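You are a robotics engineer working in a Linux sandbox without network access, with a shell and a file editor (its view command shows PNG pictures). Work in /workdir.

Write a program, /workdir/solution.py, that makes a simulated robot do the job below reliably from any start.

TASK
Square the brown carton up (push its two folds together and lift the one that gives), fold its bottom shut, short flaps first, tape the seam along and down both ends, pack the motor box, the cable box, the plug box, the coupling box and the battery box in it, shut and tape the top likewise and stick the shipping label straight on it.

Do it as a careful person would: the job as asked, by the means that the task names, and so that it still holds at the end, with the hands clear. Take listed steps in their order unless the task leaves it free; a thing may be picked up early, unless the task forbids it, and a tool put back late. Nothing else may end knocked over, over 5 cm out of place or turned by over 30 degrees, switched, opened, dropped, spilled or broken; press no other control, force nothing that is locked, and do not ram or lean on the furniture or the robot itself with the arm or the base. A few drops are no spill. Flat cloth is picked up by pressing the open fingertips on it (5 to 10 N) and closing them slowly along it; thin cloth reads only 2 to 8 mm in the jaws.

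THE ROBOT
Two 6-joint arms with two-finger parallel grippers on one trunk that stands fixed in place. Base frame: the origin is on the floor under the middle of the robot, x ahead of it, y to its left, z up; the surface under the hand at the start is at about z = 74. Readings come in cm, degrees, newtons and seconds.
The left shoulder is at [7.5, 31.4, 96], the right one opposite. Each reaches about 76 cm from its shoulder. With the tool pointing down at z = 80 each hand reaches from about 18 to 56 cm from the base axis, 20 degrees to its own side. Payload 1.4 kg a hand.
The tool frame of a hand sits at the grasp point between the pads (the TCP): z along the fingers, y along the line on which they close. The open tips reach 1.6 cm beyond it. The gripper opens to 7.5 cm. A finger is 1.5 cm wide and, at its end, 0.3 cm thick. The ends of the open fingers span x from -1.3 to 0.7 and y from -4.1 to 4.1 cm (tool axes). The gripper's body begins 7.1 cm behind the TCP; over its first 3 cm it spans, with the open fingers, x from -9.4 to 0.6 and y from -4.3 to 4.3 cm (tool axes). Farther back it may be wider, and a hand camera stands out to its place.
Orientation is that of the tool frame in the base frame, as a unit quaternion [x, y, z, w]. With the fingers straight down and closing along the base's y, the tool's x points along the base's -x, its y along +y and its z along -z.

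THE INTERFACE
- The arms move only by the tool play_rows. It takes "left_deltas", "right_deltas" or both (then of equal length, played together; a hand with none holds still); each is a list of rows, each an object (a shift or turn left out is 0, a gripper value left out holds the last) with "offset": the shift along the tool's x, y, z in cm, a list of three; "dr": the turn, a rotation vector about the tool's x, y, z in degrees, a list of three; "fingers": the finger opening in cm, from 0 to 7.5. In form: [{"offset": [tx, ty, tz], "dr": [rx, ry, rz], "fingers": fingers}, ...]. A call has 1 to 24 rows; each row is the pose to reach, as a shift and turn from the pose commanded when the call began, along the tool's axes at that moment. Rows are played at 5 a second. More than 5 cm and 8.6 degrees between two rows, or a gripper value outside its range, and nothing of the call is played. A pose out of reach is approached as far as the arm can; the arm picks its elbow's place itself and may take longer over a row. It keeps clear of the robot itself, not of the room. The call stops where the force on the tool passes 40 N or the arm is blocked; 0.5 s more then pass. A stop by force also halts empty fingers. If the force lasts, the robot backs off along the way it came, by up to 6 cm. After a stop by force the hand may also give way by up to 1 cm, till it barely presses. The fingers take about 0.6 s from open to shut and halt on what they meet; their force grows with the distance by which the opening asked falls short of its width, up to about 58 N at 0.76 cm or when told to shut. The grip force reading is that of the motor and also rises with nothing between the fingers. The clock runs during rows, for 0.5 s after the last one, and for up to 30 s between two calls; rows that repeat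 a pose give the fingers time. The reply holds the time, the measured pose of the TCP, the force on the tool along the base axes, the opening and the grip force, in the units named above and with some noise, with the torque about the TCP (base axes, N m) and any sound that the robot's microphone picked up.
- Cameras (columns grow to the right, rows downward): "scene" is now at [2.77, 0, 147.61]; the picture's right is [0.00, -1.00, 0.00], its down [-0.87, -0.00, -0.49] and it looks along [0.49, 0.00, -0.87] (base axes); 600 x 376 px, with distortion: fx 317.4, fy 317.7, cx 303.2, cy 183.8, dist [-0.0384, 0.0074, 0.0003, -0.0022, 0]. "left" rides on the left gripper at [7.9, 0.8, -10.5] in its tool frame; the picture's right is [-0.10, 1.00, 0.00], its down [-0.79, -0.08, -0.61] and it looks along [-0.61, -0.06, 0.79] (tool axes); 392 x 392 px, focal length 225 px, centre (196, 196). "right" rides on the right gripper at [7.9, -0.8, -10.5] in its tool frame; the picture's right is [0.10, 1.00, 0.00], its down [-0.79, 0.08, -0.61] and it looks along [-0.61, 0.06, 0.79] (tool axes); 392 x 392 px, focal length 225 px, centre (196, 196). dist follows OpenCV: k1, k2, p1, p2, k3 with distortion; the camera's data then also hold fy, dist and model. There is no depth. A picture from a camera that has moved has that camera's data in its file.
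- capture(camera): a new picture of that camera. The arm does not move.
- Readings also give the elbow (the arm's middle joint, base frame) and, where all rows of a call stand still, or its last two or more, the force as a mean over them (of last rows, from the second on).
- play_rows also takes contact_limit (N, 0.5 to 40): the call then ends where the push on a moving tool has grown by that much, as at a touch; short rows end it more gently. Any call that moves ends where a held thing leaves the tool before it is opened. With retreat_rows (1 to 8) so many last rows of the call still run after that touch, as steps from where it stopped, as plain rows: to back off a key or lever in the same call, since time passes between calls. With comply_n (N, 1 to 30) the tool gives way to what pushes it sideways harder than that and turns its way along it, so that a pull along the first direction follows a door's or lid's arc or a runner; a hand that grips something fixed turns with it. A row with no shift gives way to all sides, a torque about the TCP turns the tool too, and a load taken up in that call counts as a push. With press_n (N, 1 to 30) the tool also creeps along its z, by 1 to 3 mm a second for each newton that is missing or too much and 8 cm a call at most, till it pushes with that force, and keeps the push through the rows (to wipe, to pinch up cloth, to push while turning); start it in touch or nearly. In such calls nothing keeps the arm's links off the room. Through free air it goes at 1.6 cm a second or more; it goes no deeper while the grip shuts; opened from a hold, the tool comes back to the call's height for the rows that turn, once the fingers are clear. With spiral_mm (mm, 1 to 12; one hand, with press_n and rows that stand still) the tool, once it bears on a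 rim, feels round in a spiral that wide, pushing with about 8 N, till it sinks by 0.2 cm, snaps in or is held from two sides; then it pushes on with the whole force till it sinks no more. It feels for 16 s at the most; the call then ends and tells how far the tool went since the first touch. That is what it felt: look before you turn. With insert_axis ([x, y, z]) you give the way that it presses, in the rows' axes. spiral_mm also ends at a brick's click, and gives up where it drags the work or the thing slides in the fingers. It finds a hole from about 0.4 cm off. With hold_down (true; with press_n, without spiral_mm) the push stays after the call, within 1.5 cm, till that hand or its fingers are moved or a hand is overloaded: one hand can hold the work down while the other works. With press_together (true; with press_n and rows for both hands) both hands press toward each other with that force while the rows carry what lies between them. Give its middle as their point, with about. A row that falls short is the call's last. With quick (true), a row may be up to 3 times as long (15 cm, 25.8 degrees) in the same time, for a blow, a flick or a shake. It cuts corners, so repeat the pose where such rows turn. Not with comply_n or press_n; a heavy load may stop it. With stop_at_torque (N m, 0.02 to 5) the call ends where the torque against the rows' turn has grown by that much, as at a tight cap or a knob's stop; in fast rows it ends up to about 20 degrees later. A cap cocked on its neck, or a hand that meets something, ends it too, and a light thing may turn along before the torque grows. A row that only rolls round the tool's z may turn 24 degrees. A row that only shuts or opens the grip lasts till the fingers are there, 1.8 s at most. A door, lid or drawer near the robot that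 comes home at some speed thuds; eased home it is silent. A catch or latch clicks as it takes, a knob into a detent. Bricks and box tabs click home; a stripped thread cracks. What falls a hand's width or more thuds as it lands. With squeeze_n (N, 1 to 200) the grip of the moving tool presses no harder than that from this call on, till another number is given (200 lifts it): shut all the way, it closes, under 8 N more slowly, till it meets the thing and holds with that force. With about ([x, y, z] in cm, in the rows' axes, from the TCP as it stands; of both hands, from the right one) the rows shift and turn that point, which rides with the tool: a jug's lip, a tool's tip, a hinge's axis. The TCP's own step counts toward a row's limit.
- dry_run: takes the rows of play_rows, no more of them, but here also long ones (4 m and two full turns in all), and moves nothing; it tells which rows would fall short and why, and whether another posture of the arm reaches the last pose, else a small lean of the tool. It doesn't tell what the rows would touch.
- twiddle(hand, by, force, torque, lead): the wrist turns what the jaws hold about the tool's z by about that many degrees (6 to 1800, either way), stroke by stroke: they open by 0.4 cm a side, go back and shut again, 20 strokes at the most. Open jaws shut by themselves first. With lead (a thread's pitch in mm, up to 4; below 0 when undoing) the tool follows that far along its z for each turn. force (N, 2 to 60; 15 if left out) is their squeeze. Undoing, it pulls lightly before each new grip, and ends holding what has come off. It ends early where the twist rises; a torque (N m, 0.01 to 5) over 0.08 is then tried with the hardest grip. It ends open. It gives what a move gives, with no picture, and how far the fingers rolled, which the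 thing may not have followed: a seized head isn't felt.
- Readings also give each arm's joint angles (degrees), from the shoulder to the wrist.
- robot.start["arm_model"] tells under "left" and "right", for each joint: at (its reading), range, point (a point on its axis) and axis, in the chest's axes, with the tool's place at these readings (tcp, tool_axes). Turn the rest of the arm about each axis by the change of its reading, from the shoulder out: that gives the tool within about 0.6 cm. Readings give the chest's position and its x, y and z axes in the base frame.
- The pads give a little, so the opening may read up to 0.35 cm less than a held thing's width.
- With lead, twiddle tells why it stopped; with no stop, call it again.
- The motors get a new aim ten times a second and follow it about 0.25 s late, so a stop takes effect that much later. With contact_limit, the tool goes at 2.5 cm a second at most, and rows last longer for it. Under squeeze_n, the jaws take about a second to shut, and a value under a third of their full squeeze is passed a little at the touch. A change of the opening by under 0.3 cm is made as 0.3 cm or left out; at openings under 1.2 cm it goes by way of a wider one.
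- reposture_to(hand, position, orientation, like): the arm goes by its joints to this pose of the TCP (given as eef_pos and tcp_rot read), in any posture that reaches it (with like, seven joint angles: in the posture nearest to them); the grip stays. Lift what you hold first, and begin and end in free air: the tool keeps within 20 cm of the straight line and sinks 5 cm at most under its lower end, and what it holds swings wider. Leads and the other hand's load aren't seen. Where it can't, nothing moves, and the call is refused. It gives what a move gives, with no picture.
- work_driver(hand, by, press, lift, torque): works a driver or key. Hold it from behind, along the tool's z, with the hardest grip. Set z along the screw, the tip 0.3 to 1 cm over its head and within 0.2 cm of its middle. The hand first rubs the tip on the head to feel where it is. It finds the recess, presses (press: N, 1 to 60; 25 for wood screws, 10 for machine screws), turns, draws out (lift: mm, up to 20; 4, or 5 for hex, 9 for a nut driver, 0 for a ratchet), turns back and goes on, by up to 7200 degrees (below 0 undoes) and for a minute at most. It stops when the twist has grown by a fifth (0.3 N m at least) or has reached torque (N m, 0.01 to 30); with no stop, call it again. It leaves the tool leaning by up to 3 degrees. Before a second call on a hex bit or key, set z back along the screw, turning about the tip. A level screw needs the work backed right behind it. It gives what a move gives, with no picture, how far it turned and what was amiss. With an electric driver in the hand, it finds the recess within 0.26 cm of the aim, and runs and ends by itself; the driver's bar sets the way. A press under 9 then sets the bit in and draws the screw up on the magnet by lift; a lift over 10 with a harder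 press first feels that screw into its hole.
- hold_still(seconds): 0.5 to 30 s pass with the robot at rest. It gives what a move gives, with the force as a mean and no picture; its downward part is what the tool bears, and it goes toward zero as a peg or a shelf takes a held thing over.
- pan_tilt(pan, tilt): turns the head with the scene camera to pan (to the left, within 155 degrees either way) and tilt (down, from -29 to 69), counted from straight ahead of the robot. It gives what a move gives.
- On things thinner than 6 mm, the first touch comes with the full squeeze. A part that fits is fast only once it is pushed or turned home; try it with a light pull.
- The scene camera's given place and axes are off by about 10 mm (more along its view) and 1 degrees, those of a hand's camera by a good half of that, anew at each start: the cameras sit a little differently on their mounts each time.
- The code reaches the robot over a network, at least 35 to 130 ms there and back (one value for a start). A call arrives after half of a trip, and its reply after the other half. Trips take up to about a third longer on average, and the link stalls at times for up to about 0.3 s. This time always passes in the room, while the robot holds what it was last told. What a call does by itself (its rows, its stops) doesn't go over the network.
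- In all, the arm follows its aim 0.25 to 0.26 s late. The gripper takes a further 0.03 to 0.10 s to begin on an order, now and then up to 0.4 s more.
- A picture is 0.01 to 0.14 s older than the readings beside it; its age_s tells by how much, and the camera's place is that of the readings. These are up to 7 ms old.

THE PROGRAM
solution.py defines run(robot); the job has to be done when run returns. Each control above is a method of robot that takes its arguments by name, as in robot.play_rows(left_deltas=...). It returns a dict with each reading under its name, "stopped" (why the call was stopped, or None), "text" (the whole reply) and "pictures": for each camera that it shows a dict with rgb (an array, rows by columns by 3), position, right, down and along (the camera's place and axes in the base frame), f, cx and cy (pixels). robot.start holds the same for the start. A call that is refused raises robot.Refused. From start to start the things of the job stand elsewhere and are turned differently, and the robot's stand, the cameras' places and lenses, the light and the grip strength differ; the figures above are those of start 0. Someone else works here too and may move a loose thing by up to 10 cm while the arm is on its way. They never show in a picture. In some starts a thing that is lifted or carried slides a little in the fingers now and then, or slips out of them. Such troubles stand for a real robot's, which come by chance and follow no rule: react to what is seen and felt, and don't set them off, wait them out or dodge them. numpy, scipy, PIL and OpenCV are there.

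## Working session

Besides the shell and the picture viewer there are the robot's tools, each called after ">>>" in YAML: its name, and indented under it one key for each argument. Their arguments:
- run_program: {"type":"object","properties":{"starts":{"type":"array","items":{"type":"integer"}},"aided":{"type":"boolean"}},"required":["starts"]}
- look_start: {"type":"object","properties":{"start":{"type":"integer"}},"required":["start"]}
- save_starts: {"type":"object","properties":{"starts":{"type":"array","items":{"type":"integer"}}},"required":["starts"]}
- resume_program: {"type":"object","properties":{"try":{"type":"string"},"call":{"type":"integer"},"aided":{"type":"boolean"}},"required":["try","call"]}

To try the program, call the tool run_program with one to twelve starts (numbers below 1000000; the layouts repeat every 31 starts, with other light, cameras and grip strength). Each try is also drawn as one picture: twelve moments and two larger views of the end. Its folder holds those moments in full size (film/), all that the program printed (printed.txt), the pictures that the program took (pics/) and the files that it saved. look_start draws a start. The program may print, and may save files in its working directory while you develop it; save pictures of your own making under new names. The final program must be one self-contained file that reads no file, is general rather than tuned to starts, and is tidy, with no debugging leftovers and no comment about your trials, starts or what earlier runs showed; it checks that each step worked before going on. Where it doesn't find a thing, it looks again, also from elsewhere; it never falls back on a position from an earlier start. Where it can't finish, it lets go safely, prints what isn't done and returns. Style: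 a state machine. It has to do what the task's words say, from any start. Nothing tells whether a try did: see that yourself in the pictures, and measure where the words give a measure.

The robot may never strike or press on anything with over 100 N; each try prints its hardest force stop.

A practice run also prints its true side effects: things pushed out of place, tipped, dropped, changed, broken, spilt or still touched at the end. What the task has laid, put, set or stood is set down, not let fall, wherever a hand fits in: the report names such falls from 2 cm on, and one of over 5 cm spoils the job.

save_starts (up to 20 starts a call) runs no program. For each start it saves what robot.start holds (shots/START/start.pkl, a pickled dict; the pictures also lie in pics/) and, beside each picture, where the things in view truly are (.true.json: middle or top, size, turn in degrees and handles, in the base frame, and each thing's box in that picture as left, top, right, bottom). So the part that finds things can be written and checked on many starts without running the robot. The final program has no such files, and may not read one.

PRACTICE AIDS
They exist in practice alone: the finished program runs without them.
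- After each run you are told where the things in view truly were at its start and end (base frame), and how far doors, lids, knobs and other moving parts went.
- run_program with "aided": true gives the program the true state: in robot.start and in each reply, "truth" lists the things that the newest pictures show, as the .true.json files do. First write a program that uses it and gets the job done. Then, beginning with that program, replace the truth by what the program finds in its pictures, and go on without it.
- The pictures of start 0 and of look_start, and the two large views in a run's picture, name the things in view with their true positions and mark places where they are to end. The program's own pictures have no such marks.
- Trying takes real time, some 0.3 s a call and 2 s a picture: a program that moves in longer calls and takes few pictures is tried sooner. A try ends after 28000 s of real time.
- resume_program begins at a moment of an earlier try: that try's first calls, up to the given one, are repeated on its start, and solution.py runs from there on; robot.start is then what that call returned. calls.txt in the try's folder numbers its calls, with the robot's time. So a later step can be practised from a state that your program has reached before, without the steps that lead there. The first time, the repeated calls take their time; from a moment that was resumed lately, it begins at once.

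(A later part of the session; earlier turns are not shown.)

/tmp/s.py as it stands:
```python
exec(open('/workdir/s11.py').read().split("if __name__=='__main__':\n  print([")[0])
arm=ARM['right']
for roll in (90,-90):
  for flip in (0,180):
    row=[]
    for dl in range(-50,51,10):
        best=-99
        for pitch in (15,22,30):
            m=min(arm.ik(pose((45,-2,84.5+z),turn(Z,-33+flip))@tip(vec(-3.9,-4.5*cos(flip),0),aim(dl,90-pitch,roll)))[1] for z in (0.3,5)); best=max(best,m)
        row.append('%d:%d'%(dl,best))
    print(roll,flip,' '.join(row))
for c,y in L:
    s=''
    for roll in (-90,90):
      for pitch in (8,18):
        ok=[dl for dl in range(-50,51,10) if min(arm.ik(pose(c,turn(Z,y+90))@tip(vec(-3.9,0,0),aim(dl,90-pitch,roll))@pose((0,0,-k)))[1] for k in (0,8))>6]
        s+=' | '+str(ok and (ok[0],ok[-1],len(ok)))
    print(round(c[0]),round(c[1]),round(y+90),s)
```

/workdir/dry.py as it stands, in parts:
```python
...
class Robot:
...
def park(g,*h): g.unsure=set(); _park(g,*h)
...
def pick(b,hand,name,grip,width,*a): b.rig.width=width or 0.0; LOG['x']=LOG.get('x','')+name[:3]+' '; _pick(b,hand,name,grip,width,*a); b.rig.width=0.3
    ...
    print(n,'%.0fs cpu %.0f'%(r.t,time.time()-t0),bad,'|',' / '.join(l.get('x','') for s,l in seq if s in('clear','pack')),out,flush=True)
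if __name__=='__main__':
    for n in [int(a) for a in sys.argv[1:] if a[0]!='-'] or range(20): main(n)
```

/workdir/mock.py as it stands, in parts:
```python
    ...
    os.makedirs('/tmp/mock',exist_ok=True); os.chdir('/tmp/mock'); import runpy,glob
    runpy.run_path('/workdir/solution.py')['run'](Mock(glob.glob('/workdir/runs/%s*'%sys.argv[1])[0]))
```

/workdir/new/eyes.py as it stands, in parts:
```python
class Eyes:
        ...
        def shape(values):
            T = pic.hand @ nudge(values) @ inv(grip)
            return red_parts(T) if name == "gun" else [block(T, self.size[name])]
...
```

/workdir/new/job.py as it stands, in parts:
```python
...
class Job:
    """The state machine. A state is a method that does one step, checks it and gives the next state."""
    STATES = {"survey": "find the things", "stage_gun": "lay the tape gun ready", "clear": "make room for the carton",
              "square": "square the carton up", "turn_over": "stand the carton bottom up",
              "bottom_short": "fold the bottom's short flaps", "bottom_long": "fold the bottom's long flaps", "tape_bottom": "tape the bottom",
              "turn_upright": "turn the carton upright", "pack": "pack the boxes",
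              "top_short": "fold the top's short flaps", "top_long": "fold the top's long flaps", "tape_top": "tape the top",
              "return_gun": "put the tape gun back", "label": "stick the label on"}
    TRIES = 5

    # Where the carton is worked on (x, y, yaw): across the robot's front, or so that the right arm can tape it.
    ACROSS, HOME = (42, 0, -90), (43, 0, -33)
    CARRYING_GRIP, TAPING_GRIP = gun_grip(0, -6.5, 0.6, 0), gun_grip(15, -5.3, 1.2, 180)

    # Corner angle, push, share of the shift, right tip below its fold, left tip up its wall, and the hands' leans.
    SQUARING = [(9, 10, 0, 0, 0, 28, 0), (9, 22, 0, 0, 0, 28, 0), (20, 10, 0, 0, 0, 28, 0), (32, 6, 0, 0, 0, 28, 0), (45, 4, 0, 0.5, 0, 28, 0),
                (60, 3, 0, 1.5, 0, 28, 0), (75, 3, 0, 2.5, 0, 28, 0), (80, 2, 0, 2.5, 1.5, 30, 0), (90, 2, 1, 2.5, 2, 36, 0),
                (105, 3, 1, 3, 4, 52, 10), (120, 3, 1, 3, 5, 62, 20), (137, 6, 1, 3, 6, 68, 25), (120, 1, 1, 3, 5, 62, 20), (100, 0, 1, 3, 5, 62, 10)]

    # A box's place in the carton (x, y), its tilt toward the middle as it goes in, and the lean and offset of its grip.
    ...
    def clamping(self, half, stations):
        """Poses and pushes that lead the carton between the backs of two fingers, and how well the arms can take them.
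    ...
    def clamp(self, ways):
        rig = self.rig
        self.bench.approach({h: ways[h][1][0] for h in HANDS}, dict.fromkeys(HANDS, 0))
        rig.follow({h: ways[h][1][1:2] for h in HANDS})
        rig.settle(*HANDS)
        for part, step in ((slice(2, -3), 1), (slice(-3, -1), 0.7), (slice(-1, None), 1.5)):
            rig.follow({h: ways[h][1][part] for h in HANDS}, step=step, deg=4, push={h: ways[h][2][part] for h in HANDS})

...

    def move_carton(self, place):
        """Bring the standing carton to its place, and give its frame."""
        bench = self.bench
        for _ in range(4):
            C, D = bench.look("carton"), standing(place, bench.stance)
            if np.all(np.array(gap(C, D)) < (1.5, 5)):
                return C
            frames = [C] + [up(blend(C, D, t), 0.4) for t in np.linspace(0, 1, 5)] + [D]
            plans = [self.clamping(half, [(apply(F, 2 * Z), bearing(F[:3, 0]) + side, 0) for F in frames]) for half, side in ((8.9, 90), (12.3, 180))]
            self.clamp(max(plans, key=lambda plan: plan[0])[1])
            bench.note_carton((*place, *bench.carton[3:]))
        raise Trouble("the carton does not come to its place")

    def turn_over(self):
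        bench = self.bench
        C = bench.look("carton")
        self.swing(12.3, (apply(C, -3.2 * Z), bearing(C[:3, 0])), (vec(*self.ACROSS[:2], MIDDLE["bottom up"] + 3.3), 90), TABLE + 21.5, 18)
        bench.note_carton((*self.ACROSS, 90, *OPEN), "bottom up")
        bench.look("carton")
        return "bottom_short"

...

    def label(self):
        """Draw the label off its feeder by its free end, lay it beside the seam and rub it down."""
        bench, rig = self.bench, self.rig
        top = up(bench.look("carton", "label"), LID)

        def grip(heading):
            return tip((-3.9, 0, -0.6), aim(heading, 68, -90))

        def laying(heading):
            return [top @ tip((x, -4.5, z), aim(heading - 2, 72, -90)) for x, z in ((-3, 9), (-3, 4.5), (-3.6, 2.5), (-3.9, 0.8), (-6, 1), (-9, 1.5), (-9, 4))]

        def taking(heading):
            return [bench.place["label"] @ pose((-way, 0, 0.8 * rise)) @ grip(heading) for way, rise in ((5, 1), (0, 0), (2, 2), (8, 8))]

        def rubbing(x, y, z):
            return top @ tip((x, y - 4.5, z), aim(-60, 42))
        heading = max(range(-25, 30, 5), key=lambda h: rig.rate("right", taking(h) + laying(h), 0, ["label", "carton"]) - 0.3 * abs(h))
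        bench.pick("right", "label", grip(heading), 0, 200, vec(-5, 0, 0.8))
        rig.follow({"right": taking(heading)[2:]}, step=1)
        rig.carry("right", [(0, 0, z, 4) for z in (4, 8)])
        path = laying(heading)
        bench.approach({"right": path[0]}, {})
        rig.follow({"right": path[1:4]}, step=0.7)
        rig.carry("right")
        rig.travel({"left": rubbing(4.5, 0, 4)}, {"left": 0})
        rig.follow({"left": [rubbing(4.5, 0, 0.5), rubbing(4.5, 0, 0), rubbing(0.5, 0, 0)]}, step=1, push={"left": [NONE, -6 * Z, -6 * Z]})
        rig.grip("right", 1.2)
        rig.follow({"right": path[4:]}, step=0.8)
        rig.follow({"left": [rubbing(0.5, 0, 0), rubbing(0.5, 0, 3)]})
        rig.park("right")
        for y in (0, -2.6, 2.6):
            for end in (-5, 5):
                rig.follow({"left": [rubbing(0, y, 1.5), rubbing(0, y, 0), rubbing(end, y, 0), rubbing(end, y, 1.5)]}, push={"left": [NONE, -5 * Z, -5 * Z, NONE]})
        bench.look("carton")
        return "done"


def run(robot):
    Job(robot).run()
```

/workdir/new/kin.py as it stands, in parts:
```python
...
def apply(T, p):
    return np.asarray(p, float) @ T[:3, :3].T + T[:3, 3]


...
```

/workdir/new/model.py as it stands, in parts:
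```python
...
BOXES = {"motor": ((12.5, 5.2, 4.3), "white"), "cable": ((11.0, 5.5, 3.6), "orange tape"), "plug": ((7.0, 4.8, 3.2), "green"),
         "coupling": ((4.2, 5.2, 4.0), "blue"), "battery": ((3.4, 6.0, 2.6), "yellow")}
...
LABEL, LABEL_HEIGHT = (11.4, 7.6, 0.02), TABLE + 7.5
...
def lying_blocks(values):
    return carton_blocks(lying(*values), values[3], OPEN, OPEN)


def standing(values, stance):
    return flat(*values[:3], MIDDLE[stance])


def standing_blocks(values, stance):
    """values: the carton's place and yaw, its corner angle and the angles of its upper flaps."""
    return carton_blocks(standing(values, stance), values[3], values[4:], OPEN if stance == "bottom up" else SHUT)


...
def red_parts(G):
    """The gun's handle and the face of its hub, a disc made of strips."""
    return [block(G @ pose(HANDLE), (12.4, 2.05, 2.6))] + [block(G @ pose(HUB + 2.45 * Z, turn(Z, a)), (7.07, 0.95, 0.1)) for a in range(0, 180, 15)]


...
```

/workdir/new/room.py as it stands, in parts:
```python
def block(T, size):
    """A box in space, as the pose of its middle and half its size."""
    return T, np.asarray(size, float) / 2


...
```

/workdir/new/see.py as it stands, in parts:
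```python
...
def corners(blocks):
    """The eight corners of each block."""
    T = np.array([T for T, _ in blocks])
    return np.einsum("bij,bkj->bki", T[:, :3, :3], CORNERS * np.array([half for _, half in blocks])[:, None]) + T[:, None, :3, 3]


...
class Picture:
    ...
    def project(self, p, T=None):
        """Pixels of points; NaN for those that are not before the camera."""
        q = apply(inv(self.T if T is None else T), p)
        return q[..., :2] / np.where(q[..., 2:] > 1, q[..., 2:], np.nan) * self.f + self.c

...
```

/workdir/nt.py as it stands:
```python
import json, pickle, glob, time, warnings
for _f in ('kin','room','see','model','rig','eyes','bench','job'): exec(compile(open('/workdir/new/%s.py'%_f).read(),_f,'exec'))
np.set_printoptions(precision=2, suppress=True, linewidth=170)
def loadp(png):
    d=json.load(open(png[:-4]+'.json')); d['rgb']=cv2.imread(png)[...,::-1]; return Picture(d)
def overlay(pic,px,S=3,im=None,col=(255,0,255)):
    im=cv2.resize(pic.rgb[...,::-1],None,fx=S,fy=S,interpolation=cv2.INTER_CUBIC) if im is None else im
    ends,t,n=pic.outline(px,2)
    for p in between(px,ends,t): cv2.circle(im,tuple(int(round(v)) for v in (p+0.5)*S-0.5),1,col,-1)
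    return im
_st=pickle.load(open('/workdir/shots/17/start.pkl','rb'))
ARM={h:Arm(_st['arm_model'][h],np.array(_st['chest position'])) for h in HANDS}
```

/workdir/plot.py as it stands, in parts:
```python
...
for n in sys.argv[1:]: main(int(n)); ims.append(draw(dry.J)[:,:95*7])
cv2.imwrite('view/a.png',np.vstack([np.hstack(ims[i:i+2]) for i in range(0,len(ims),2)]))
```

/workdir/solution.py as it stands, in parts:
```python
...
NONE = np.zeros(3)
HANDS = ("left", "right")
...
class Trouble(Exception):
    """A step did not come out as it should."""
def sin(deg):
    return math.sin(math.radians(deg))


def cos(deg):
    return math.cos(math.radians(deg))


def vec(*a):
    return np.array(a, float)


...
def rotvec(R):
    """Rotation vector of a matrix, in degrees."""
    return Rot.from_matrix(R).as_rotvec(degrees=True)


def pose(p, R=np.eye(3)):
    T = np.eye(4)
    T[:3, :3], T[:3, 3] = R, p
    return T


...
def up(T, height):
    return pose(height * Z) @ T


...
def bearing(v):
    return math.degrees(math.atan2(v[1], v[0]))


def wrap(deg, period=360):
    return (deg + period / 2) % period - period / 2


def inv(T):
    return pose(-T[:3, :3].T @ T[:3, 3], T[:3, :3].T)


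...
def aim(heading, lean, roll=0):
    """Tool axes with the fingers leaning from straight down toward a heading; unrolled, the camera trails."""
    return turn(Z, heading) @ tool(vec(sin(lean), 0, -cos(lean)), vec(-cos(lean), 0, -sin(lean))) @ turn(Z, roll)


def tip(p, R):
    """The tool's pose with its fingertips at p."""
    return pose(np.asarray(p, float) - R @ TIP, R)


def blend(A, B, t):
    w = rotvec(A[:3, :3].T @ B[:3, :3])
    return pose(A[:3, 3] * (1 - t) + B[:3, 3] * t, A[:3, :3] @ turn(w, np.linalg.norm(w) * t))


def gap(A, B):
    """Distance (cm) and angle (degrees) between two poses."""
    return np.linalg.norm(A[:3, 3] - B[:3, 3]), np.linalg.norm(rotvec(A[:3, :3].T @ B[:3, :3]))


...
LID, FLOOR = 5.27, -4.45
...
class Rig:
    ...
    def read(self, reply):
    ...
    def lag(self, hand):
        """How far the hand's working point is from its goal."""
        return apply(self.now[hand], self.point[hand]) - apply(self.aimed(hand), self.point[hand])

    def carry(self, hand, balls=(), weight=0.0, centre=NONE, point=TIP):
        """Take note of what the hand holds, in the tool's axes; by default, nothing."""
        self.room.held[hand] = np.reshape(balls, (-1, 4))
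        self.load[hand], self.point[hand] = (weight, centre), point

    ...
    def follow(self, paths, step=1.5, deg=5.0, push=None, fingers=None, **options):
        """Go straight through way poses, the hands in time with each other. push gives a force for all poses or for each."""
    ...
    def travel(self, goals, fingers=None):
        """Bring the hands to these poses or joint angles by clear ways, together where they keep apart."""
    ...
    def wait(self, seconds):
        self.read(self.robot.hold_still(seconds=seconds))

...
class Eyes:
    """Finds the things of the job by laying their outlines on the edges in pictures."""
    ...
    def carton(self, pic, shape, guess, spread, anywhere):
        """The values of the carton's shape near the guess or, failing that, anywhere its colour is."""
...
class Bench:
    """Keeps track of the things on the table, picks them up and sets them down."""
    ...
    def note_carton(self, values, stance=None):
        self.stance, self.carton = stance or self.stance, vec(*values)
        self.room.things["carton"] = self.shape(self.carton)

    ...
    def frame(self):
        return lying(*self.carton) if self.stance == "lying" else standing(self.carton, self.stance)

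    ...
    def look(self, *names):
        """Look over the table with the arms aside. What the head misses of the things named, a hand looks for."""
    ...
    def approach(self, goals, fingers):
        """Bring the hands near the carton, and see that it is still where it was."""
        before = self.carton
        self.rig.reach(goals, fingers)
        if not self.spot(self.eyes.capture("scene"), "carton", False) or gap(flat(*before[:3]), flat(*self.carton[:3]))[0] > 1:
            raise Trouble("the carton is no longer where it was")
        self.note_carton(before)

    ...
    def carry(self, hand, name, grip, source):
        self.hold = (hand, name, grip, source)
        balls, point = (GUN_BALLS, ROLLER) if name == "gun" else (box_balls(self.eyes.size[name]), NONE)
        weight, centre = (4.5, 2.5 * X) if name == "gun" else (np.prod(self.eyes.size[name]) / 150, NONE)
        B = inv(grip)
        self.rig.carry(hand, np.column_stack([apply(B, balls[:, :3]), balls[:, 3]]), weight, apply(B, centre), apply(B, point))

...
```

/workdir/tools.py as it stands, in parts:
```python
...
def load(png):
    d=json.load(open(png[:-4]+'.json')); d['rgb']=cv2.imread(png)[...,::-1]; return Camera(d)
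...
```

```bash
cd /workdir; python3 -c "
import json,glob
f=sorted(glob.glob('shots/17/pics/*scene.true.json'))[0]
d=json.load(open(f)); 
for t in d['things']: t.pop('box',0); print(str(t)[:230])
"; grep -n "truth" src/*.py | head -5; python3 -c "
import pickle
s=pickle.load(open('/workdir/shots/17/start.pkl','rb')); print(list(s))"
```

```text
{'name': 'brown carton', 'centre': [39.0, 8.5, 74.2], 'size': [24.0, 10.1, 0.4], 'yaw': -90.0, 'tilt': 0, 'foot_top_z': [74.0, 74.3]}
{'name': 'motor box', 'centre': [26.4, 36.3, 76.1], 'size': [12.5, 5.2, 4.3], 'yaw': -177.0, 'tilt': 0, 'foot_top_z': [74.0, 78.3]}
{'name': 'brown carton inside', 'top': [34.5, 8.5, 82.8], 'size': [22.8, 15.8], 'yaw': -90.0}
{'name': 'cable box', 'centre': [61.4, 12.4, 75.8], 'size': [11.0, 5.5, 3.6], 'yaw': 146.0, 'tilt': 0, 'foot_top_z': [74.0, 77.6]}
{'name': 'plug box', 'centre': [38.8, 33.5, 75.6], 'size': [7.0, 4.8, 3.2], 'yaw': -85.0, 'tilt': 0, 'foot_top_z': [74.0, 77.2]}
{'name': 'coupling box', 'centre': [60.5, 40.1, 76.0], 'size': [5.2, 4.2, 4.0], 'yaw': -95.0, 'tilt': 0, 'foot_top_z': [74.0, 78.0]}
{'name': 'battery box', 'centre': [65.4, 28.4, 75.3], 'size': [6.0, 3.4, 2.6], 'yaw': -27.0, 'tilt': 0, 'foot_top_z': [74.0, 76.6]}
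{'name': 'shipping label', 'centre': [64.5, -33.0, 81.5], 'size': [7.6, 11.4, 0.0], 'yaw': -90.0, 'tilt': 0, 'foot_top_z': [81.4, 81.6]}
{'name': 'red tape gun', 'centre': [40.4, -35.6, 76.9], 'size': [30.7, 12.5, 5.8], 'yaw': 10.0, 'tilt': 0, 'foot_top_z': [74.0, 79.8], 'handles': [[31.5, -38.9, 76.9]]}
{'name': 'brown carton left bottom flap', 'centre': [30.0, 12.0, 74.9], 'handles': [[26.5, 9.3, 75.0]], 'moves': 'turns', 'axis': [0.0, -1.0, 0.03], 'pivot': [34.3, 12.0, 74.9], 'now': 0.0, 'shut_open': [90.0, 0.0]}
{'name': 'brown carton left wall', 'centre': [39.0, 12.0, 74.9], 'moves': 'turns', 'axis': [-1.0, 0.0, 0.0], 'pivot': [39.0, 3.5, 75.0], 'now': 2.0, 'shut_open': [90.0, 0.0]}
{'name': 'brown carton front bottom flap', 'centre': [29.6, 8.5, 74.2], 'handles': [[26.1, 12.4, 74.2]], 'moves': 'turns', 'axis': [0.0, 1.0, 0.0], 'pivot': [33.9, 8.5, 74.2], 'now': 0.0, 'shut_open': [90.0, 0.0]}
{'name': 'brown carton left top flap', 'centre': [48.0, 12.0, 74.9], 'handles': [[51.5, 12.0, 74.9]], 'moves': 'turns', 'axis': [0.0, 1.0, -0.03], 'pivot': [43.7, 12.0, 74.9], 'now': 0.0, 'shut_open': [90.0, 0.0]}
{'name': 'brown carton front top flap', 'centre': [48.4, 8.5, 74.2], 'handles': [[51.9, 8.5, 74.2]], 'moves': 'turns', 'axis': [0.0, -1.0, 0.0], 'pivot': [44.1, 8.5, 74.2], 'now': 0.0, 'shut_open': [90.0, 0.0]}
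{'name': 'brown carton right bottom flap', 'centre': [30.0, -12.0, 74.5], 'handles': [[26.5, -9.3, 74.4]], 'moves': 'turns', 'axis': [0.0, 1.0, -0.03], 'pivot': [34.3, -12.0, 74.5], 'now': -0.0, 'shut_open': [90.0, 0.0]}
{'name': 'brown carton right wall', 'centre': [39.0, -12.0, 74.5], 'moves': 'turns', 'axis': [-1.0, 0.0, 0.0], 'pivot': [39.0, -3.5, 74.3], 'now': 2.0, 'shut_open': [90.0, 0.0]}
src/dev.py:9:    rec = dict(key=_key(g), tag=tag, state={k: copy.deepcopy(v) for k, v in g.__dict__.items() if k not in ('robot','reply','arm','now','force','opening','time','truth','room')}, room=copy.deepcopy((g.room.things,g.room.held)))
src/dev.py:54:    c=g.capture(cam); T=g.truth
src/dev.py:72:    g.capture(cam); t=g.truth.get('red tape gun'); print('   gun',t and {k:t[k] for k in ('centre','yaw','tilt','handles')})
src/dev.py:78:    T=g.truth; B='brown carton '
src/dev.py:113:    F=tframe(g,show); T=g.truth
['stopped', 'text', 'time_s', 'left_eef_pos', 'left_tcp_rot', 'left_force', 'left_wrist_torque', 'left_opening', 'left_grip_force', 'left_joint angles', 'left_elbow', 'right_eef_pos', 'right_tcp_rot', 'right_force', 'right_wrist_torque', 'right_opening', 'right_grip_force', 'right_joint angles', 'right_elbow', 'chest position', 'chest axes', 'head pan, tilt', 'pictures', 'arm_model']
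```

```bash
cd /workdir; cat > s29.py <<'E'
from dry import *
j=Job(Robot(17)); j.bench.stance='bottom up'
for pos in ((42,0),(46,0),(38,0),(42,5),(42,-5)):
  for half,side in ((8.9,90),(12.3,180)):
    out=[]
    for yaw in range(-90,-20,5):
        C=standing((*pos,yaw),'bottom up')
        out.append(j.clamping(half,[(apply(C,2*Z),yaw+side,0)])[0])
    print(pos,half,np.round(out).astype(int))
print(list(range(-90,-20,5)))
E
python3 s29.py
```

```text
(42, 0) 8.9 [-368 -331 -291 -247 -198 -143   21   30   32   32   32   32   32   32]
(42, 0) 12.3 [  32   32   32   32   32   32   32   32   32   32   32   24 -139 -203]
(46, 0) 8.9 [-448 -409 -367 -321 -270 -213 -140   22   32   32   32   32   32   32]
(46, 0) 12.3 [  32   32   32   32   32   32   32   32   32   32   26 -102 -209 -275]
(38, 0) 8.9 [-294 -258 -219 -177 -130 -101   26   32   32   32   32   32   32   32]
(38, 0) 12.3 [  32   32   32   32   32   32   32   32   32   32   32   29   14 -135]
(42, 5) 8.9 [-348 -316 -282 -245 -205 -162 -121   19   31   32   32   32   32   32]
(42, 5) 12.3 [  32   32   32   32   32   32   32   32   32   32   32   30   18 -173]
(42, -5) 8.9 [-394 -350 -301 -248 -184 -102   29   32   32   32   32   32   32   32]
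(42, -5) 12.3 [  32   32   32   32   32   32   32   32   32   32   23 -119 -169 -218]
[-90, -85, -80, -75, -70, -65, -60, -55, -50, -45, -40, -35, -30, -25]
```

```bash
cd /workdir; python3 - <<'E'
import re
s=open('new/job.py').read()
a=s.index('    def move_carton(self, place):'); b=s.index('    def turn_over(self):')
s=s[:a]+'''    def move_carton(self, place):
        """Bring the standing carton to its place, held by its long or its short walls as the arms can, and give its frame."""
        bench = self.bench

        def plan(C, E, half, side, share):
            frames = [C] + [up(blend(C, E, t), 0.4) for t in np.linspace(0, 1, 5)] + [E]
            rate, ways = self.clamping(half, [(apply(F, 2 * Z), bearing(F[:3, 0]) + side, 0) for F in frames])
            return min(rate, 24) + 30 * share * (rate > 0), ways, E
        for _ in range(5):
            C, D = bench.look("carton"), standing(place, bench.stance)
            if np.all(np.array(gap(C, D)) < (1.5, 5)):
                return C
            _, ways, E = max((plan(C, blend(C, D, share), half, side, share) for share in (1, 0.75, 0.5) for half, side in ((8.9, 90), (12.3, 180))),
                             key=lambda plan: plan[0])
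            self.clamp(ways)
            bench.note_carton((*E[:2, 3], bearing(E[:3, 0]), *bench.carton[3:]))
        raise Trouble("the carton does not come to its place")

'''+s[b:]
s=s.replace('''    # Where the carton is worked on (x, y, yaw): across the robot's front, or so that the right arm can tape it.
    ACROSS, HOME = (42, 0, -90), (43, 0, -33)''','''    # Where the carton is worked on (x, y, yaw): across the robot's front, or so that the right arm can tape it, or label it.
    ACROSS, HOME, LABELLING = (42, 0, -90), (43, 0, -33), (48, 3, 25)''')
a=s.index('    def label(self):'); b=s.index('def run(robot):')
s=s[:a]+'''    def label(self):
        """Draw the label off its feeder by its free end, lay it beside the seam and rub it down."""
        bench, rig = self.bench, self.rig
        self.move_carton(self.LABELLING)
        top = up(bench.look("carton", "label"), LID)

        def grip(heading, roll):
            return tip((-3.9, 0, -0.6), aim(heading, 68, roll))

        def laying(heading, roll):
            return [top @ tip((x, -4.5, z), aim(heading, 72, roll)) for x, z in ((-3, 9), (-3, 4.5), (-3.6, 2.5), (-3.9, 0.8), (-6, 1), (-9, 1.5), (-9, 4))]

        def taking(*hold):
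            return [bench.place["label"] @ pose((-way, 0, 0.8 * rise)) @ grip(*hold) for way, rise in ((5, 1), (0, 0), (2, 2), (8, 8))]

        def rubbing(x, y, z):
            return top @ tip((x, y - 4.5, z), aim(-90, 42))
        hold = max(itertools.product(range(-20, 25, 5), (-90, 90)),
                   key=lambda hold: rig.rate("right", taking(*hold) + laying(*hold), 0, ["label", "carton"]) - 0.5 * abs(hold[0]))
        bench.pick("right", "label", grip(*hold), 0, 200, vec(-5, 0, 0.8))
        rig.follow({"right": taking(*hold)[2:]}, step=1)
        rig.carry("right", [(0, 0, z, 4) for z in (4, 8)])
        path = laying(*hold)
        bench.approach({"right": path[0]}, {})
        rig.follow({"right": path[1:4]}, step=0.7)
        rig.carry("right")
        rig.travel({"left": rubbing(4.5, 0, 4)}, {"left": 0})
        rig.follow({"left": [rubbing(4.5, 0, 0.5), rubbing(4.5, 0, 0), rubbing(0.5, 0, 0)]}, step=1, push={"left": [NONE, -6 * Z, -6 * Z]})
        rig.grip("right", 1.2)
        rig.follow({"right": path[4:]}, step=0.8)
        rig.follow({"left": [rubbing(0.5, 0, 0), rubbing(0.5, 0, 3)]})
        rig.park("right")
        for y in (0, -2.6, 2.6):
            for end in (-5, 5):
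                rig.follow({"left": [rubbing(0, y, 1.5), rubbing(0, y, 0), rubbing(end, y, 0), rubbing(end, y, 1.5)]}, push={"left": [NONE, -5 * Z, -5 * Z, NONE]})
        bench.look("carton")
        return "done"


'''+s[b:]
open('new/job.py','w').write(s)
E
cat > new/dev.py <<'E'


# ---- development only ----
import pickle, glob, io, time, traceback
np.set_printoptions(precision=1, suppress=True, linewidth=170)
class Proxy:
    def __init__(s, robot):
        s._r, s.n, s.t, s.truth, s.last = robot, 0, robot.start.get('time_s', 0), {}, robot.start
    def __getattr__(s, k):
        f = getattr(s._r, k)
        if k in ('start', 'Refused'): return f
        def call(**a):
            s.n += 1
            r = f(**a); s.t = r.get('time_s', s.t)
            if 'left_force' in r: s.last = r
            if r.get('pictures'): s.truth = {t['name']: t for t in r.get('truth') or []}
            if r.get('stopped'): print('   !! call', s.n, 'stopped:', r['stopped'])
            h = str(r.get('heard', ''))
            if h and 'rip' not in h: print('   !! call', s.n, 'heard', h[:80])
            return r
        return call
class Pick(pickle.Pickler):
    def persistent_id(s, o):
        if isinstance(o, Proxy): return 'robot'
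        if isinstance(o, type) and o.__name__ in ('Job', 'Bench', 'Rig', 'Room', 'Eyes', 'Arm'): return o.__name__
def dump(job):
    b = io.BytesIO(); Pick(b, 4).dump(job); return b.getvalue()
def undump(data, robot):
    class U(pickle.Unpickler):
        def persistent_load(s, k): return robot if k == 'robot' else globals()[k]
    return U(io.BytesIO(data)).load()
def key(r): return np.array([r['time_s'] / 3, *r['left_joint angles'], *r['right_joint angles']])
def checkpoint(job, tag):
    job.rig.wait(0.5); r = job.rig.robot
    with open('log3.pkl', 'ab') as f: pickle.dump((key(r.last), r.n, dump(job)), f)
    print('[%d t=%.0f] %s' % (r.n, r.t, tag), flush=True)
def restore(robot):
    best = (0.25, None)
    for p in sorted(glob.glob('/workdir/runs/*/log3.pkl'))[::-1][:40]:
        with open(p, 'rb') as f:
            while True:
                try: k, n, data = pickle.load(f)
                except EOFError: break
                d = np.abs(k - key(robot.start)).max()
                if d < best[0] - 1e-9: best = (d, n, data)
    robot.n = best[1]
    with open('log3.pkl', 'ab') as f: pickle.dump((key(robot.start), *best[1:]), f)
    return undump(best[2], robot)
def true_carton(T):
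    th = 90; B = 'brown carton '
    for s in ('left', 'right', 'back'):
        if B + s + ' wall' in T: th = T[B + s + ' wall']['now']; th = 180 - th if s == 'back' else th
    d, n = vec(-cos(th), sin(th), 0), vec(sin(th), cos(th), 0)
    a, b = [], []
    for s, w in {'front': -8.5 * d - 0.15 * Y, 'back': 8.5 * d + 0.15 * Y, 'left': 12 * X + 0.17 * n, 'right': -12 * X - 0.17 * n}.items():
        k = B + s + ' wall' if s != 'front' else B[:-1]
        if k in T: a.append(w); b.append(T[k]['centre'])
        for e, sg in (('top', 1), ('bottom', -1)):
            k = B + s + ' ' + e + ' flap'
            if k in T: a.append(w + Z * sg * (4.7 if s in ('left', 'right') else 5.1)); b.append(T[k]['pivot'])
    a, b = np.array(a), np.array(b, float)
    if len(a) < 3 or np.linalg.svd(a - a.mean(0))[1][1] < 1: return None, th
    R = Rot.align_vectors(b - b.mean(0), a - a.mean(0))[0].as_matrix()
    return pose(b.mean(0) - R @ a.mean(0), R), th
def diff(b, name):
    T = b.rig.robot.truth
    if name == 'carton':
        F, th = true_carton(T); C = b.frame(); s = 'carton %s' % b.carton.round(0).astype(int)
        if F is not None: s += ' e%s %.0f tilt%.0f th%.0f' % (C[:3, 3] - F[:3, 3], wrap(bearing(C[:3, 0]) - bearing(F[:3, 0]), 180), np.degrees(np.arccos(np.abs(F[2, :3]).max().clip(0, 1))), th)
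        return s + ' ' + ' '.join('%s%.0f' % (''.join(w[0] for w in n.split()[2:4]), t['now']) for n, t in sorted(T.items()) if n.endswith('flap') and abs(t['now']) > 4)
    t = T.get({'gun': 'red tape gun', 'label': 'shipping label'}.get(name, name + ' box')); P = b.place[name]
    s = '%s(%.0f %.0f %.0f)' % (name[:4], *P[:2, 3], bearing(P[:3, 0]))
    return s + ('e(%.1f %.1f %.0f)' % (*(P[:2, 3] - t['centre'][:2]), wrap(bearing(P[:3, 0]) - t['yaw'], 90)) if t else '')
_spot = Bench.spot
def spot(b, pic, name, anywhere=True):
    ok = _spot(b, pic, name, anywhere); hand = hasattr(pic, 'hand')
    s = diff(b, name) if ok else name + ' UNSEEN'
    last = globals().setdefault('LAST', {})
    now = (ok, hand, (b.carton[:3] if name == 'carton' else b.place[name][:2, 3]) if ok else 0)
    if name not in last or last[name][:2] != now[:2] or np.abs(last[name][2] - now[2]).max() > 0.5 or name == 'carton' and anywhere:
        print('   %d%s %s' % (b.rig.robot.n, 'H' if hand else 's', s))
    last[name] = now
    with open('sights.pkl', 'ab') as f: pickle.dump((b.rig.robot.n, name, ok, pic.T, b.stance, b.carton, dict(b.place)), f)
    return ok
Bench.spot = spot
_held = Eyes.held
def held(e, hand, name, grip):
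    g = _held(e, hand, name, grip)
    print('   %d held' % e.rig.robot.n, name, None if g is None else ((inv(g) @ grip)[:3, 3], rotvec((inv(g) @ grip)[:3, :3])))
    return g
Eyes.held = held
def show(g, tag='', hands=HANDS):
    print('   %d' % g.robot.n, tag, ' | '.join('%s %s lag%s F%s' % (h[0], apply(g.now[h], g.point[h]), g.lag(h), vec(*g.robot.last[h + '_force']).round()) for h in hands))
def run(robot):
    robot = Proxy(robot)
    job = restore(robot) if robot.t > 0 else Job(robot)
    globals().get('patch', lambda job: None)(job)
    step = Job.step
    class Stop(Exception): pass
    def stepped(job):
        checkpoint(job, job.state + ' cpu%.0f' % time.process_time())
        if job.state == STOP or sum(int(v) for v in job.failures.values()) >= before + MAXFAIL: raise Stop
        step(job)
    before = sum(int(v) for v in job.failures.values())
    Job.step = stepped
    try: job.run()
    except Stop: pass
E
cat > build.sh <<'E'
#!/bin/bash
# ./build.sh [dev [STOP_STATE [MAXFAIL [extra.py]]]]
cd /workdir; cat new/{kin,room,see,model,rig,eyes,bench,job}.py > solution.py
if [ "$1" = dev ]; then echo "STOP = '$2'; MAXFAIL = ${3:-2}" >> solution.py; cat new/dev.py $4 >> solution.py; fi
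python3 -m py_compile solution.py && wc -l solution.py
E
time python3 dry.py 1 2 3 17; ./build.sh dev turn_over
```

```text
1 741s cpu 9 turn_over(m6 c0.5 a23.9) bottom_long(m23 c2.4 a0.5) tape_bottom(m28 c0.3 a0.4) top_short(m15 c-2.2 a1.5) tape_top(m28 c-2.7 a1.2) | cou cab  / mot cab plu cou bat  
2 784s cpu 10 bottom_long(m23 c2.4 a0.5) tape_bottom(m28 c0.3 a0.5) top_short(m15 c-2.2 a1.5) tape_top(m28 c-2.7 a1.2) | cab bat cou plu  / mot cab plu cou bat  
3 846s cpu 11 bottom_long(m23 c2.4 a0.5) tape_bottom(m28 c0.3 a0.5) pack(m7 c0.3 a34.4) top_short(m15 c-2.2 a1.5) tape_top(m28 c-2.7 a1.2) | plu mot bat hook-cab hook-cou cou  / mot cab cab plu cou bat  
17 758s cpu 9 bottom_long(m23 c2.4 a0.5) tape_bottom(m28 c0.3 a0.4) top_short(m15 c-2.2 a1.5) tape_top(m28 c-2.7 a1.2) | cou cab bat  / mot cab plu cou bat  
1792 solution.py
real	0m39.798s
user	0m39.809s
sys	0m0.136s
```

>>> run_program:
  starts: [48,32,33]
  aided: true

```text
start 48: the program ran to its end; ended at 229 s after 148 calls; force stops 0; side effects: none; picture: runs/065_start48/film.png
truly, at the start (base frame, cm): brown carton middle [39.0, 8.5, 74.2], turned -90.0 degrees; motor box middle [26.4, 36.3, 76.1], turned -177.0 degrees; brown carton inside top [34.5, 8.5, 82.8], turned -90.0 degrees; cable box middle [61.4, 12.4, 75.8], turned 146.0 degrees; plug box middle [38.8, 33.5, 75.6], turned -85.0 degrees; coupling box middle [60.5, 40.1, 76.0], turned -95.0 degrees; battery box middle [65.4, 28.4, 75.3], turned -27.0 degrees; shipping label middle [64.5, -33.0, 81.5], turned -90.0 degrees; brown carton back bottom flap middle [29.6, -8.5, 75.2], turned to 0.0 degrees (shut 90.0, open 0.0); brown carton front bottom flap middle [29.6, 8.5, 74.2], turned to 0.0 degrees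 (shut 90.0, open 0.0); brown carton left bottom flap middle [30.0, 12.0, 74.9], turned to 0.0 degrees (shut 90.0, open 0.0); brown carton back wall middle [39.0, -8.5, 75.2], turned to 178.0 degrees (shut 90.0, open 0.0); brown carton left wall middle [39.0, 12.0, 74.9], turned to 2.0 degrees (shut 90.0, open 0.0); brown carton left top flap middle [48.0, 12.0, 74.9], turned to 0.0 degrees (shut 90.0, open 0.0); brown carton back top flap middle [48.4, -8.5, 75.2], turned to 0.0 degrees (shut 90.0, open 0.0); brown carton front top flap middle [48.4, 8.5, 74.2], turned to 0.0 degrees (shut 90.0, open 0.0)
truly, at the end (base frame, cm): motor box middle [26.4, 36.3, 76.1], turned -177.0 degrees; cable box middle [47.5, 46.3, 75.8], turned -159.0 degrees; plug box middle [38.8, 33.5, 75.6], turned -85.0 degrees; coupling box middle [60.5, 40.1, 76.0], turned -95.0 degrees; battery box middle [51.2, 32.3, 75.3], turned 92.0 degrees; shipping label middle [64.5, -33.0, 81.5], turned -90.0 degrees; red tape gun middle [27.4, -48.9, 76.9], turned 34.0 degrees; brown carton left bottom flap middle [30.3, 13.5, 82.9], turned to 0.0 degrees (shut 90.0, open 0.0); brown carton right bottom flap middle [30.1, -10.9, 82.8], turned to -0.1 degrees (shut 90.0, open 0.0)
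truly, parts that move: brown carton back bottom flap turns from 90 (shut) to 0 (open) degrees: 0 at the start, 0 to 0.1 on the way, 0.1 at the end; brown carton front bottom flap turns from 90 (shut) to 0 (open) degrees: 0 at the start, 0 to 1.1 on the way, 0.9 at the end; brown carton left bottom flap turns from 90 (shut) to 0 (open) degrees: 0 at the start, 0 to 0 on the way, 0 at the end; brown carton back wall turns from 90 (shut) to 0 (open) degrees: 178 at the start, 45 to 178 on the way, 94.3 at the end; brown carton left wall turns from 90 (shut) to 0 (open) degrees: 2 at the start, 2 to 135 on the way, 85.7 at the end; brown carton left top flap turns from 90 (shut) to 0 (open) degrees: 0 at the start, 0 to 0 on the way, 0 at the end; brown carton back top flap turns from 90 (shut) to 0 (open) degrees: 0 at the start, 0 to 0.2 on the way, 0.2 at the end; brown carton front top flap turns from 90 (shut) to 0 (open) degrees: 0 at the start, 0 to 1.1 on the way, 1.1 at the end
[1 t=1] survey cpu0
   58s carton [39  9  1  2] 
   58s gun(41 -35 12)e(0.6 0.3 2)
   58s labe(64 -32 0)e(-0.2 1.2 0)
   58s moto(26 36 3)e(-0.1 0.0 0)
   58s cabl(61 13 147)e(-0.3 0.4 1)
   58s plug(39 34 98)e(-0.3 0.2 3)
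   58s coup(60 40 2)e(-0.8 0.1 7)
   58s batt(65 29 69)e(-0.6 0.5 6)
[59 t=94] stage_gun cpu6
   60s carton [39  9  1  2] 
   62H gun(41 -36 11)e(0.4 -0.0 1)
   80s carton [39  9  1  2] 
   80s gun(28 -49 36)e(1.0 0.2 2)
[81 t=124] clear cpu7
   82s carton [39  9  1  2] 
   87H cabl(62 12 146)e(0.1 0.1 0)
   93 held cable (array([-0.2,  0. ,  0.1]), array([ 0.6, -0.8,  0.5]))
[103 t=153] clear cpu8
   105s carton [39  9  1  2] 
   105s cabl(47 47 -157)e(-0.5 0.2 2)
   110H batt(66 29 64)e(0.3 0.2 1)
   116 held battery (array([0.1, 0. , 0.2]), array([ 0.2, -3.8, -0.1]))
[127 t=188] clear cpu9
   129s carton [39  9  1  2] 
   129s batt(51 33 -178)e(-0.4 0.3 0)
[130 t=193] square cpu9
   131s carton [39  9  1  2] 
   147s carton [39  3  0 84] e[ 0.1  0.5 -0. ] 1 tilt0 th86 
[148 t=229] turn_over cpu10

start 32: the program ran to its end; ended at 71 s after 48 calls; force stops 0; side effects: none; picture: runs/065_start32/film.png
truly, at the start (base frame, cm): brown carton middle [32.0, 8.1, 74.2], turned -65.0 degrees; motor box middle [36.8, 47.3, 76.1], turned 42.0 degrees; brown carton inside top [28.0, 6.2, 82.8], turned -65.0 degrees; cable box middle [59.9, 19.9, 75.8], turned 18.0 degrees; plug box middle [49.3, 43.7, 75.6], turned 51.0 degrees; coupling box middle [38.1, 34.2, 76.0], turned -124.0 degrees; battery box middle [47.3, 25.8, 75.3], turned -122.0 degrees; shipping label middle [64.1, -33.0, 81.5], turned -90.0 degrees; brown carton front bottom flap middle [23.5, 4.1, 74.2], turned to 0.0 degrees (shut 90.0, open 0.0); brown carton left bottom flap middle [22.4, 7.5, 74.9], turned to 0.0 degrees (shut 90.0, open 0.0); brown carton back bottom flap middle [30.7, -11.3, 75.2], turned to 0.0 degrees (shut 90.0, open 0.0); brown carton left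 wall middle [30.5, 11.3, 74.9], turned to 2.0 degrees (shut 90.0, open 0.0); brown carton back wall middle [39.2, -7.3, 75.2], turned to 178.0 degrees (shut 90.0, open 0.0); brown carton left top flap middle [38.7, 15.1, 74.9], turned to 0.0 degrees (shut 90.0, open 0.0); brown carton front top flap middle [40.5, 12.1, 74.2], turned to 0.0 degrees (shut 90.0, open 0.0); brown carton back top flap middle [47.7, -3.3, 75.2], turned to 0.0 degrees (shut 90.0, open 0.0)
truly, at the end (base frame, cm): brown carton middle [32.0, 8.1, 74.2], turned -65.0 degrees; motor box middle [36.8, 47.3, 76.1], turned 42.0 degrees; brown carton inside top [28.0, 6.2, 82.8], turned -65.0 degrees; cable box middle [59.9, 19.9, 75.8], turned 18.0 degrees; plug box middle [49.3, 43.7, 75.6], turned 51.0 degrees; coupling box middle [38.1, 34.2, 76.0], turned -124.0 degrees; battery box middle [47.3, 25.8, 75.3], turned -122.0 degrees; shipping label middle [64.1, -33.0, 81.5], turned -90.0 degrees; red tape gun middle [41.1, -34.1, 76.9], turned -6.0 degrees; brown carton left top flap middle [38.7, 15.1, 74.9], turned to 0.0 degrees (shut 90.0, open 0.0); brown carton left wall middle [30.5, 11.3, 74.9], turned to 2.0 degrees (shut 90.0, open 0.0); brown carton back bottom flap middle [30.7, -11.3, 75.2], turned to 0.0 degrees (shut 90.0, open 0.0)
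truly, parts that move: brown carton front bottom flap turns from 90 (shut) to 0 (open) degrees: 0 at the start, 0 to 0 on the way, 0 at the end; brown carton left bottom flap turns from 90 (shut) to 0 (open) degrees: 0 at the start, 0 to 0 on the way, 0 at the end; brown carton back bottom flap turns from 90 (shut) to 0 (open) degrees: 0 at the start, 0 to 0 on the way, 0 at the end; brown carton left wall turns from 90 (shut) to 0 (open) degrees: 2 at the start, 2 to 2 on the way, 2 at the end; brown carton back wall turns from 90 (shut) to 0 (open) degrees: 178 at the start, 178 to 178 on the way, 178 at the end; brown carton left top flap turns from 90 (shut) to 0 (open) degrees: 0 at the start, 0 to 0 on the way, 0 at the end; brown carton front top flap turns from 90 (shut) to 0 (open) degrees: 0 at the start, 0 to 0 on the way, 0 at the end; brown carton back top flap turns from 90 (shut) to 0 (open) degrees: 0 at the start, 0 to 0 on the way, 0 at the end
[1 t=1] survey cpu0
Could not find the things: a move was cut short (left hand out of reach, approached as far as the arm can: row 13 (row 13: the arm would meet the robot's body; short by 0.5 cm and 8.0 degrees)).
[34 t=52] survey cpu2
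Could not find the things: a move was cut short (left hand out of reach, approached as far as the arm can: row 16 (row 16: the arm would meet the robot's body; short by 0.5 cm and 6.0 degrees)).
[48 t=71] survey cpu2

start 33: the program ran to its end; ended at 180 s after 108 calls; force stops 0; side effects: none; picture: runs/065_start33/film.png
truly, at the start (base frame, cm): brown carton middle [39.1, -0.8, 74.2], turned -94.0 degrees; motor box middle [37.0, 40.0, 76.1], turned 100.0 degrees; brown carton inside top [34.6, -0.5, 82.8], turned -94.0 degrees; cable box middle [37.5, 25.2, 75.8], turned 104.0 degrees; plug box middle [65.6, 19.0, 75.6], turned -58.0 degrees; coupling box middle [60.8, 7.0, 76.0], turned -154.0 degrees; battery box middle [61.8, 29.9, 75.3], turned 89.0 degrees; shipping label middle [64.5, -38.0, 81.5], turned -90.0 degrees; brown carton front bottom flap middle [29.7, -0.1, 74.2], turned to 0.0 degrees (shut 90.0, open 0.0); brown carton left bottom flap middle [30.4, 3.3, 74.9], turned to 0.0 degrees (shut 90.0, open 0.0); brown carton back bottom flap middle [28.6, -17.1, 75.2], turned to 0.0 degrees (shut 90.0, open 0.0); brown carton left wall middle [39.3, 2.7, 74.9], turned to 2.0 degrees (shut 90.0, open 0.0); brown carton back wall middle [38.0, -17.7, 75.2], turned to 178.0 degrees (shut 90.0, open 0.0); brown carton front top flap middle [48.5, -1.4, 74.2], turned to 0.0 degrees (shut 90.0, open 0.0); brown carton left top flap middle [48.3, 2.1, 74.9], turned to 0.0 degrees (shut 90.0, open 0.0); brown carton back top flap middle [47.3, -18.3, 75.2], turned to 0.0 degrees (shut 90.0, open 0.0)
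truly, at the end (base frame, cm): brown carton middle [39.1, -0.8, 74.2], turned -94.0 degrees; motor box middle [37.0, 40.0, 76.1], turned 100.0 degrees; brown carton inside top [34.6, -0.5, 82.8], turned -94.0 degrees; cable box middle [37.5, 25.2, 75.8], turned 104.0 degrees; plug box middle [65.6, 19.0, 75.6], turned -58.0 degrees; coupling box middle [60.8, 7.0, 76.0], turned -154.0 degrees; battery box middle [61.8, 29.9, 75.3], turned 89.0 degrees; shipping label middle [64.5, -38.0, 81.5], turned -90.0 degrees; red tape gun middle [30.2, -54.0, 76.9], turned 34.0 degrees; brown carton back bottom flap middle [28.6, -17.1, 75.2], turned to 0.0 degrees (shut 90.0, open 0.0); brown carton back wall middle [38.0, -17.7, 75.2], turned to 178.0 degrees (shut 90.0, open 0.0)
truly, parts that move: brown carton front bottom flap turns from 90 (shut) to 0 (open) degrees: 0 at the start, 0 to 0 on the way, 0 at the end; brown carton left bottom flap turns from 90 (shut) to 0 (open) degrees: 0 at the start, 0 to 0 on the way, 0 at the end; brown carton back bottom flap turns from 90 (shut) to 0 (open) degrees: 0 at the start, 0 to 0 on the way, 0 at the end; brown carton left wall turns from 90 (shut) to 0 (open) degrees: 2 at the start, 2 to 2 on the way, 2 at the end; brown carton back wall turns from 90 (shut) to 0 (open) degrees: 178 at the start, 178 to 178 on the way, 178 at the end; brown carton front top flap turns from 90 (shut) to 0 (open) degrees: 0 at the start, 0 to 0 on the way, 0 at the end; brown carton left top flap turns from 90 (shut) to 0 (open) degrees: 0 at the start, 0 to 0 on the way, 0 at the end; brown carton back top flap turns from 90 (shut) to 0 (open) degrees: 0 at the start, 0 to 0 on the way, 0 at the end
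[1 t=1] survey cpu0
   59s carton [40 -1 -4  2] e[ 1.2  0.  -0. ] 0 tilt0 th2 
   59s gun(42 -41 11)e(1.5 0.0 1)
   59s label UNSEEN
   59s moto(38 40 100)e(1.0 -0.3 0)
   59s cabl(39 25 104)e(1.1 -0.2 -0)
   59s plug(66 19 125)e(0.8 -0.0 3)
   59s coup(62 7 112)e(1.0 -0.0 -4)
   59s batt(63 30 2)e(1.0 -0.2 3)
   62H labe(65 -38 1)e(0.0 -0.2 1)
[63 t=109] stage_gun cpu6
   65s carton [40 -1 -4  2] e[ 1.2 -0.  -0. ] 0 tilt0 th2 
   65s label UNSEEN
   67H gun(41 -41 11)e(0.9 -0.8 1)
   84s carton [40 -1 -4  2] e[ 1.2 -0.  -0. ] 0 tilt0 th2 
   84s gun(32 -54 35)e(1.7 0.1 1)
[85 t=142] clear cpu7
   86s carton [40 -1 -4  2] e[ 1.2 -0.  -0. ] 0 tilt0 th2 
   90H cable UNSEEN
Could not make room for the carton: the cable is no longer where it was.
[96 t=160] clear cpu8
   97s carton [40 -1 -4  2] e[ 1.2 -0.  -0. ] 0 tilt0 th2 
   97s cabl(39 25 104)e(1.1 -0.2 0)
   102H cable UNSEEN
Could not make room for the carton: the cable is no longer where it was.
[108 t=180] clear cpu9
```

```bash
cd /workdir; ls runs/065_start33/pics | grep png | tr '\n' ' '; cat > sight.py <<'E'
"""python3 sight.py RUN call[:name] ... -> view/a.png with the estimate overlaid"""
from nt import *
import sys
def records(path):
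    out=[]
    with open(path,'rb') as f:
        while True:
            try: out.append(pickle.load(f))
            except EOFError: return out
def get(run,n,name=None):
    d=glob.glob('/workdir/runs/%s*'%run)[0]
    R=[r for r in records(d+'/sights.pkl') if r[0]==n and name in (None,r[1])]
    calls=[l.split() for l in open(d+'/calls.txt')]
    caps=[int(c[0]) for c in calls if len(c)>3 and c[3]=='capture']
    fs=sorted(f for f in glob.glob(d+'/pics/*.png') if not f.split('/')[-1].startswith('000'))
    pic=loadp(fs[caps.index(n)-len(caps)]); 
    if R: pic.T=R[-1][3]
    return pic,R
def shapes(r,name):
    _,_,ok,T,stance,carton,place=r[:7]
    if name=='carton': return lying_blocks(carton) if stance=='lying' else standing_blocks(carton,stance)
    if name not in place: return []
    P=place[name]
    return red_parts(P) if name=='gun' else [block(P,LABEL)] if name=='label' else [block(P,BOXES[name][0])]
PAL={'table':(120,120,0),'grey':(200,200,200),'brown':(60,100,150),'tape':(90,180,230),'orange':(0,120,255),'yellow':(0,255,255),'green':(0,200,0),'blue':(255,0,0),'red':(0,0,255),'dark':(40,40,40)}
def classes(pic):
    im=np.zeros(pic.rgb.shape,np.uint8)
    for k,c in PAL.items(): im[pic.colour[k]]=c
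    return im
if __name__=='__main__':
    ims=[]
    for a in sys.argv[2:]:
        if a[0]=='-': continue
        n,_,name=a.partition(':'); pic,R=get(sys.argv[1],int(n),name or None)
        S=2; im=cv2.resize(pic.rgb[...,::-1],None,fx=S,fy=S,interpolation=cv2.INTER_CUBIC)
        for r in R:
            b=shapes(r,r[1])
            if b: overlay(pic,pic.project(corners(b)),S,im,(255,0,255) if r[2] else (0,0,255))
        out=[im]+([cv2.resize(classes(pic),None,fx=S,fy=S,interpolation=0)] if '-c' in sys.argv else [])
        for im in out: ims.append(cv2.resize(im[:,224:976] if im.shape[1]>800 else im,(600,600),interpolation=cv2.INTER_AREA))
    k=2 if len(ims) in (2,4) else min(3,len(ims))
    while len(ims)%k: ims.append(ims[0]*0)
    cv2.imwrite('view/a.png',np.vstack([np.hstack(ims[i:i+k]) for i in range(0,len(ims),k)]))
E
python3 sight.py 065_start33 59 90 -c
```

```text
000_left.png 000_right.png 000_scene.png 008_scene.png 012_left.png 015_left.png 019_left.png 024_left.png 028_left.png 033_left.png 037_left.png 042_right.png 046_right.png 050_right.png 053_right.png 057_right.png 062_right.png 066_right.png 070_scene.png 071_scene.png 073_scene.png 076_right.png 080_scene.png 082_right.png 103_scene.png 105_scene.png 110_left.png 118_scene.png 124_left.png 
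```

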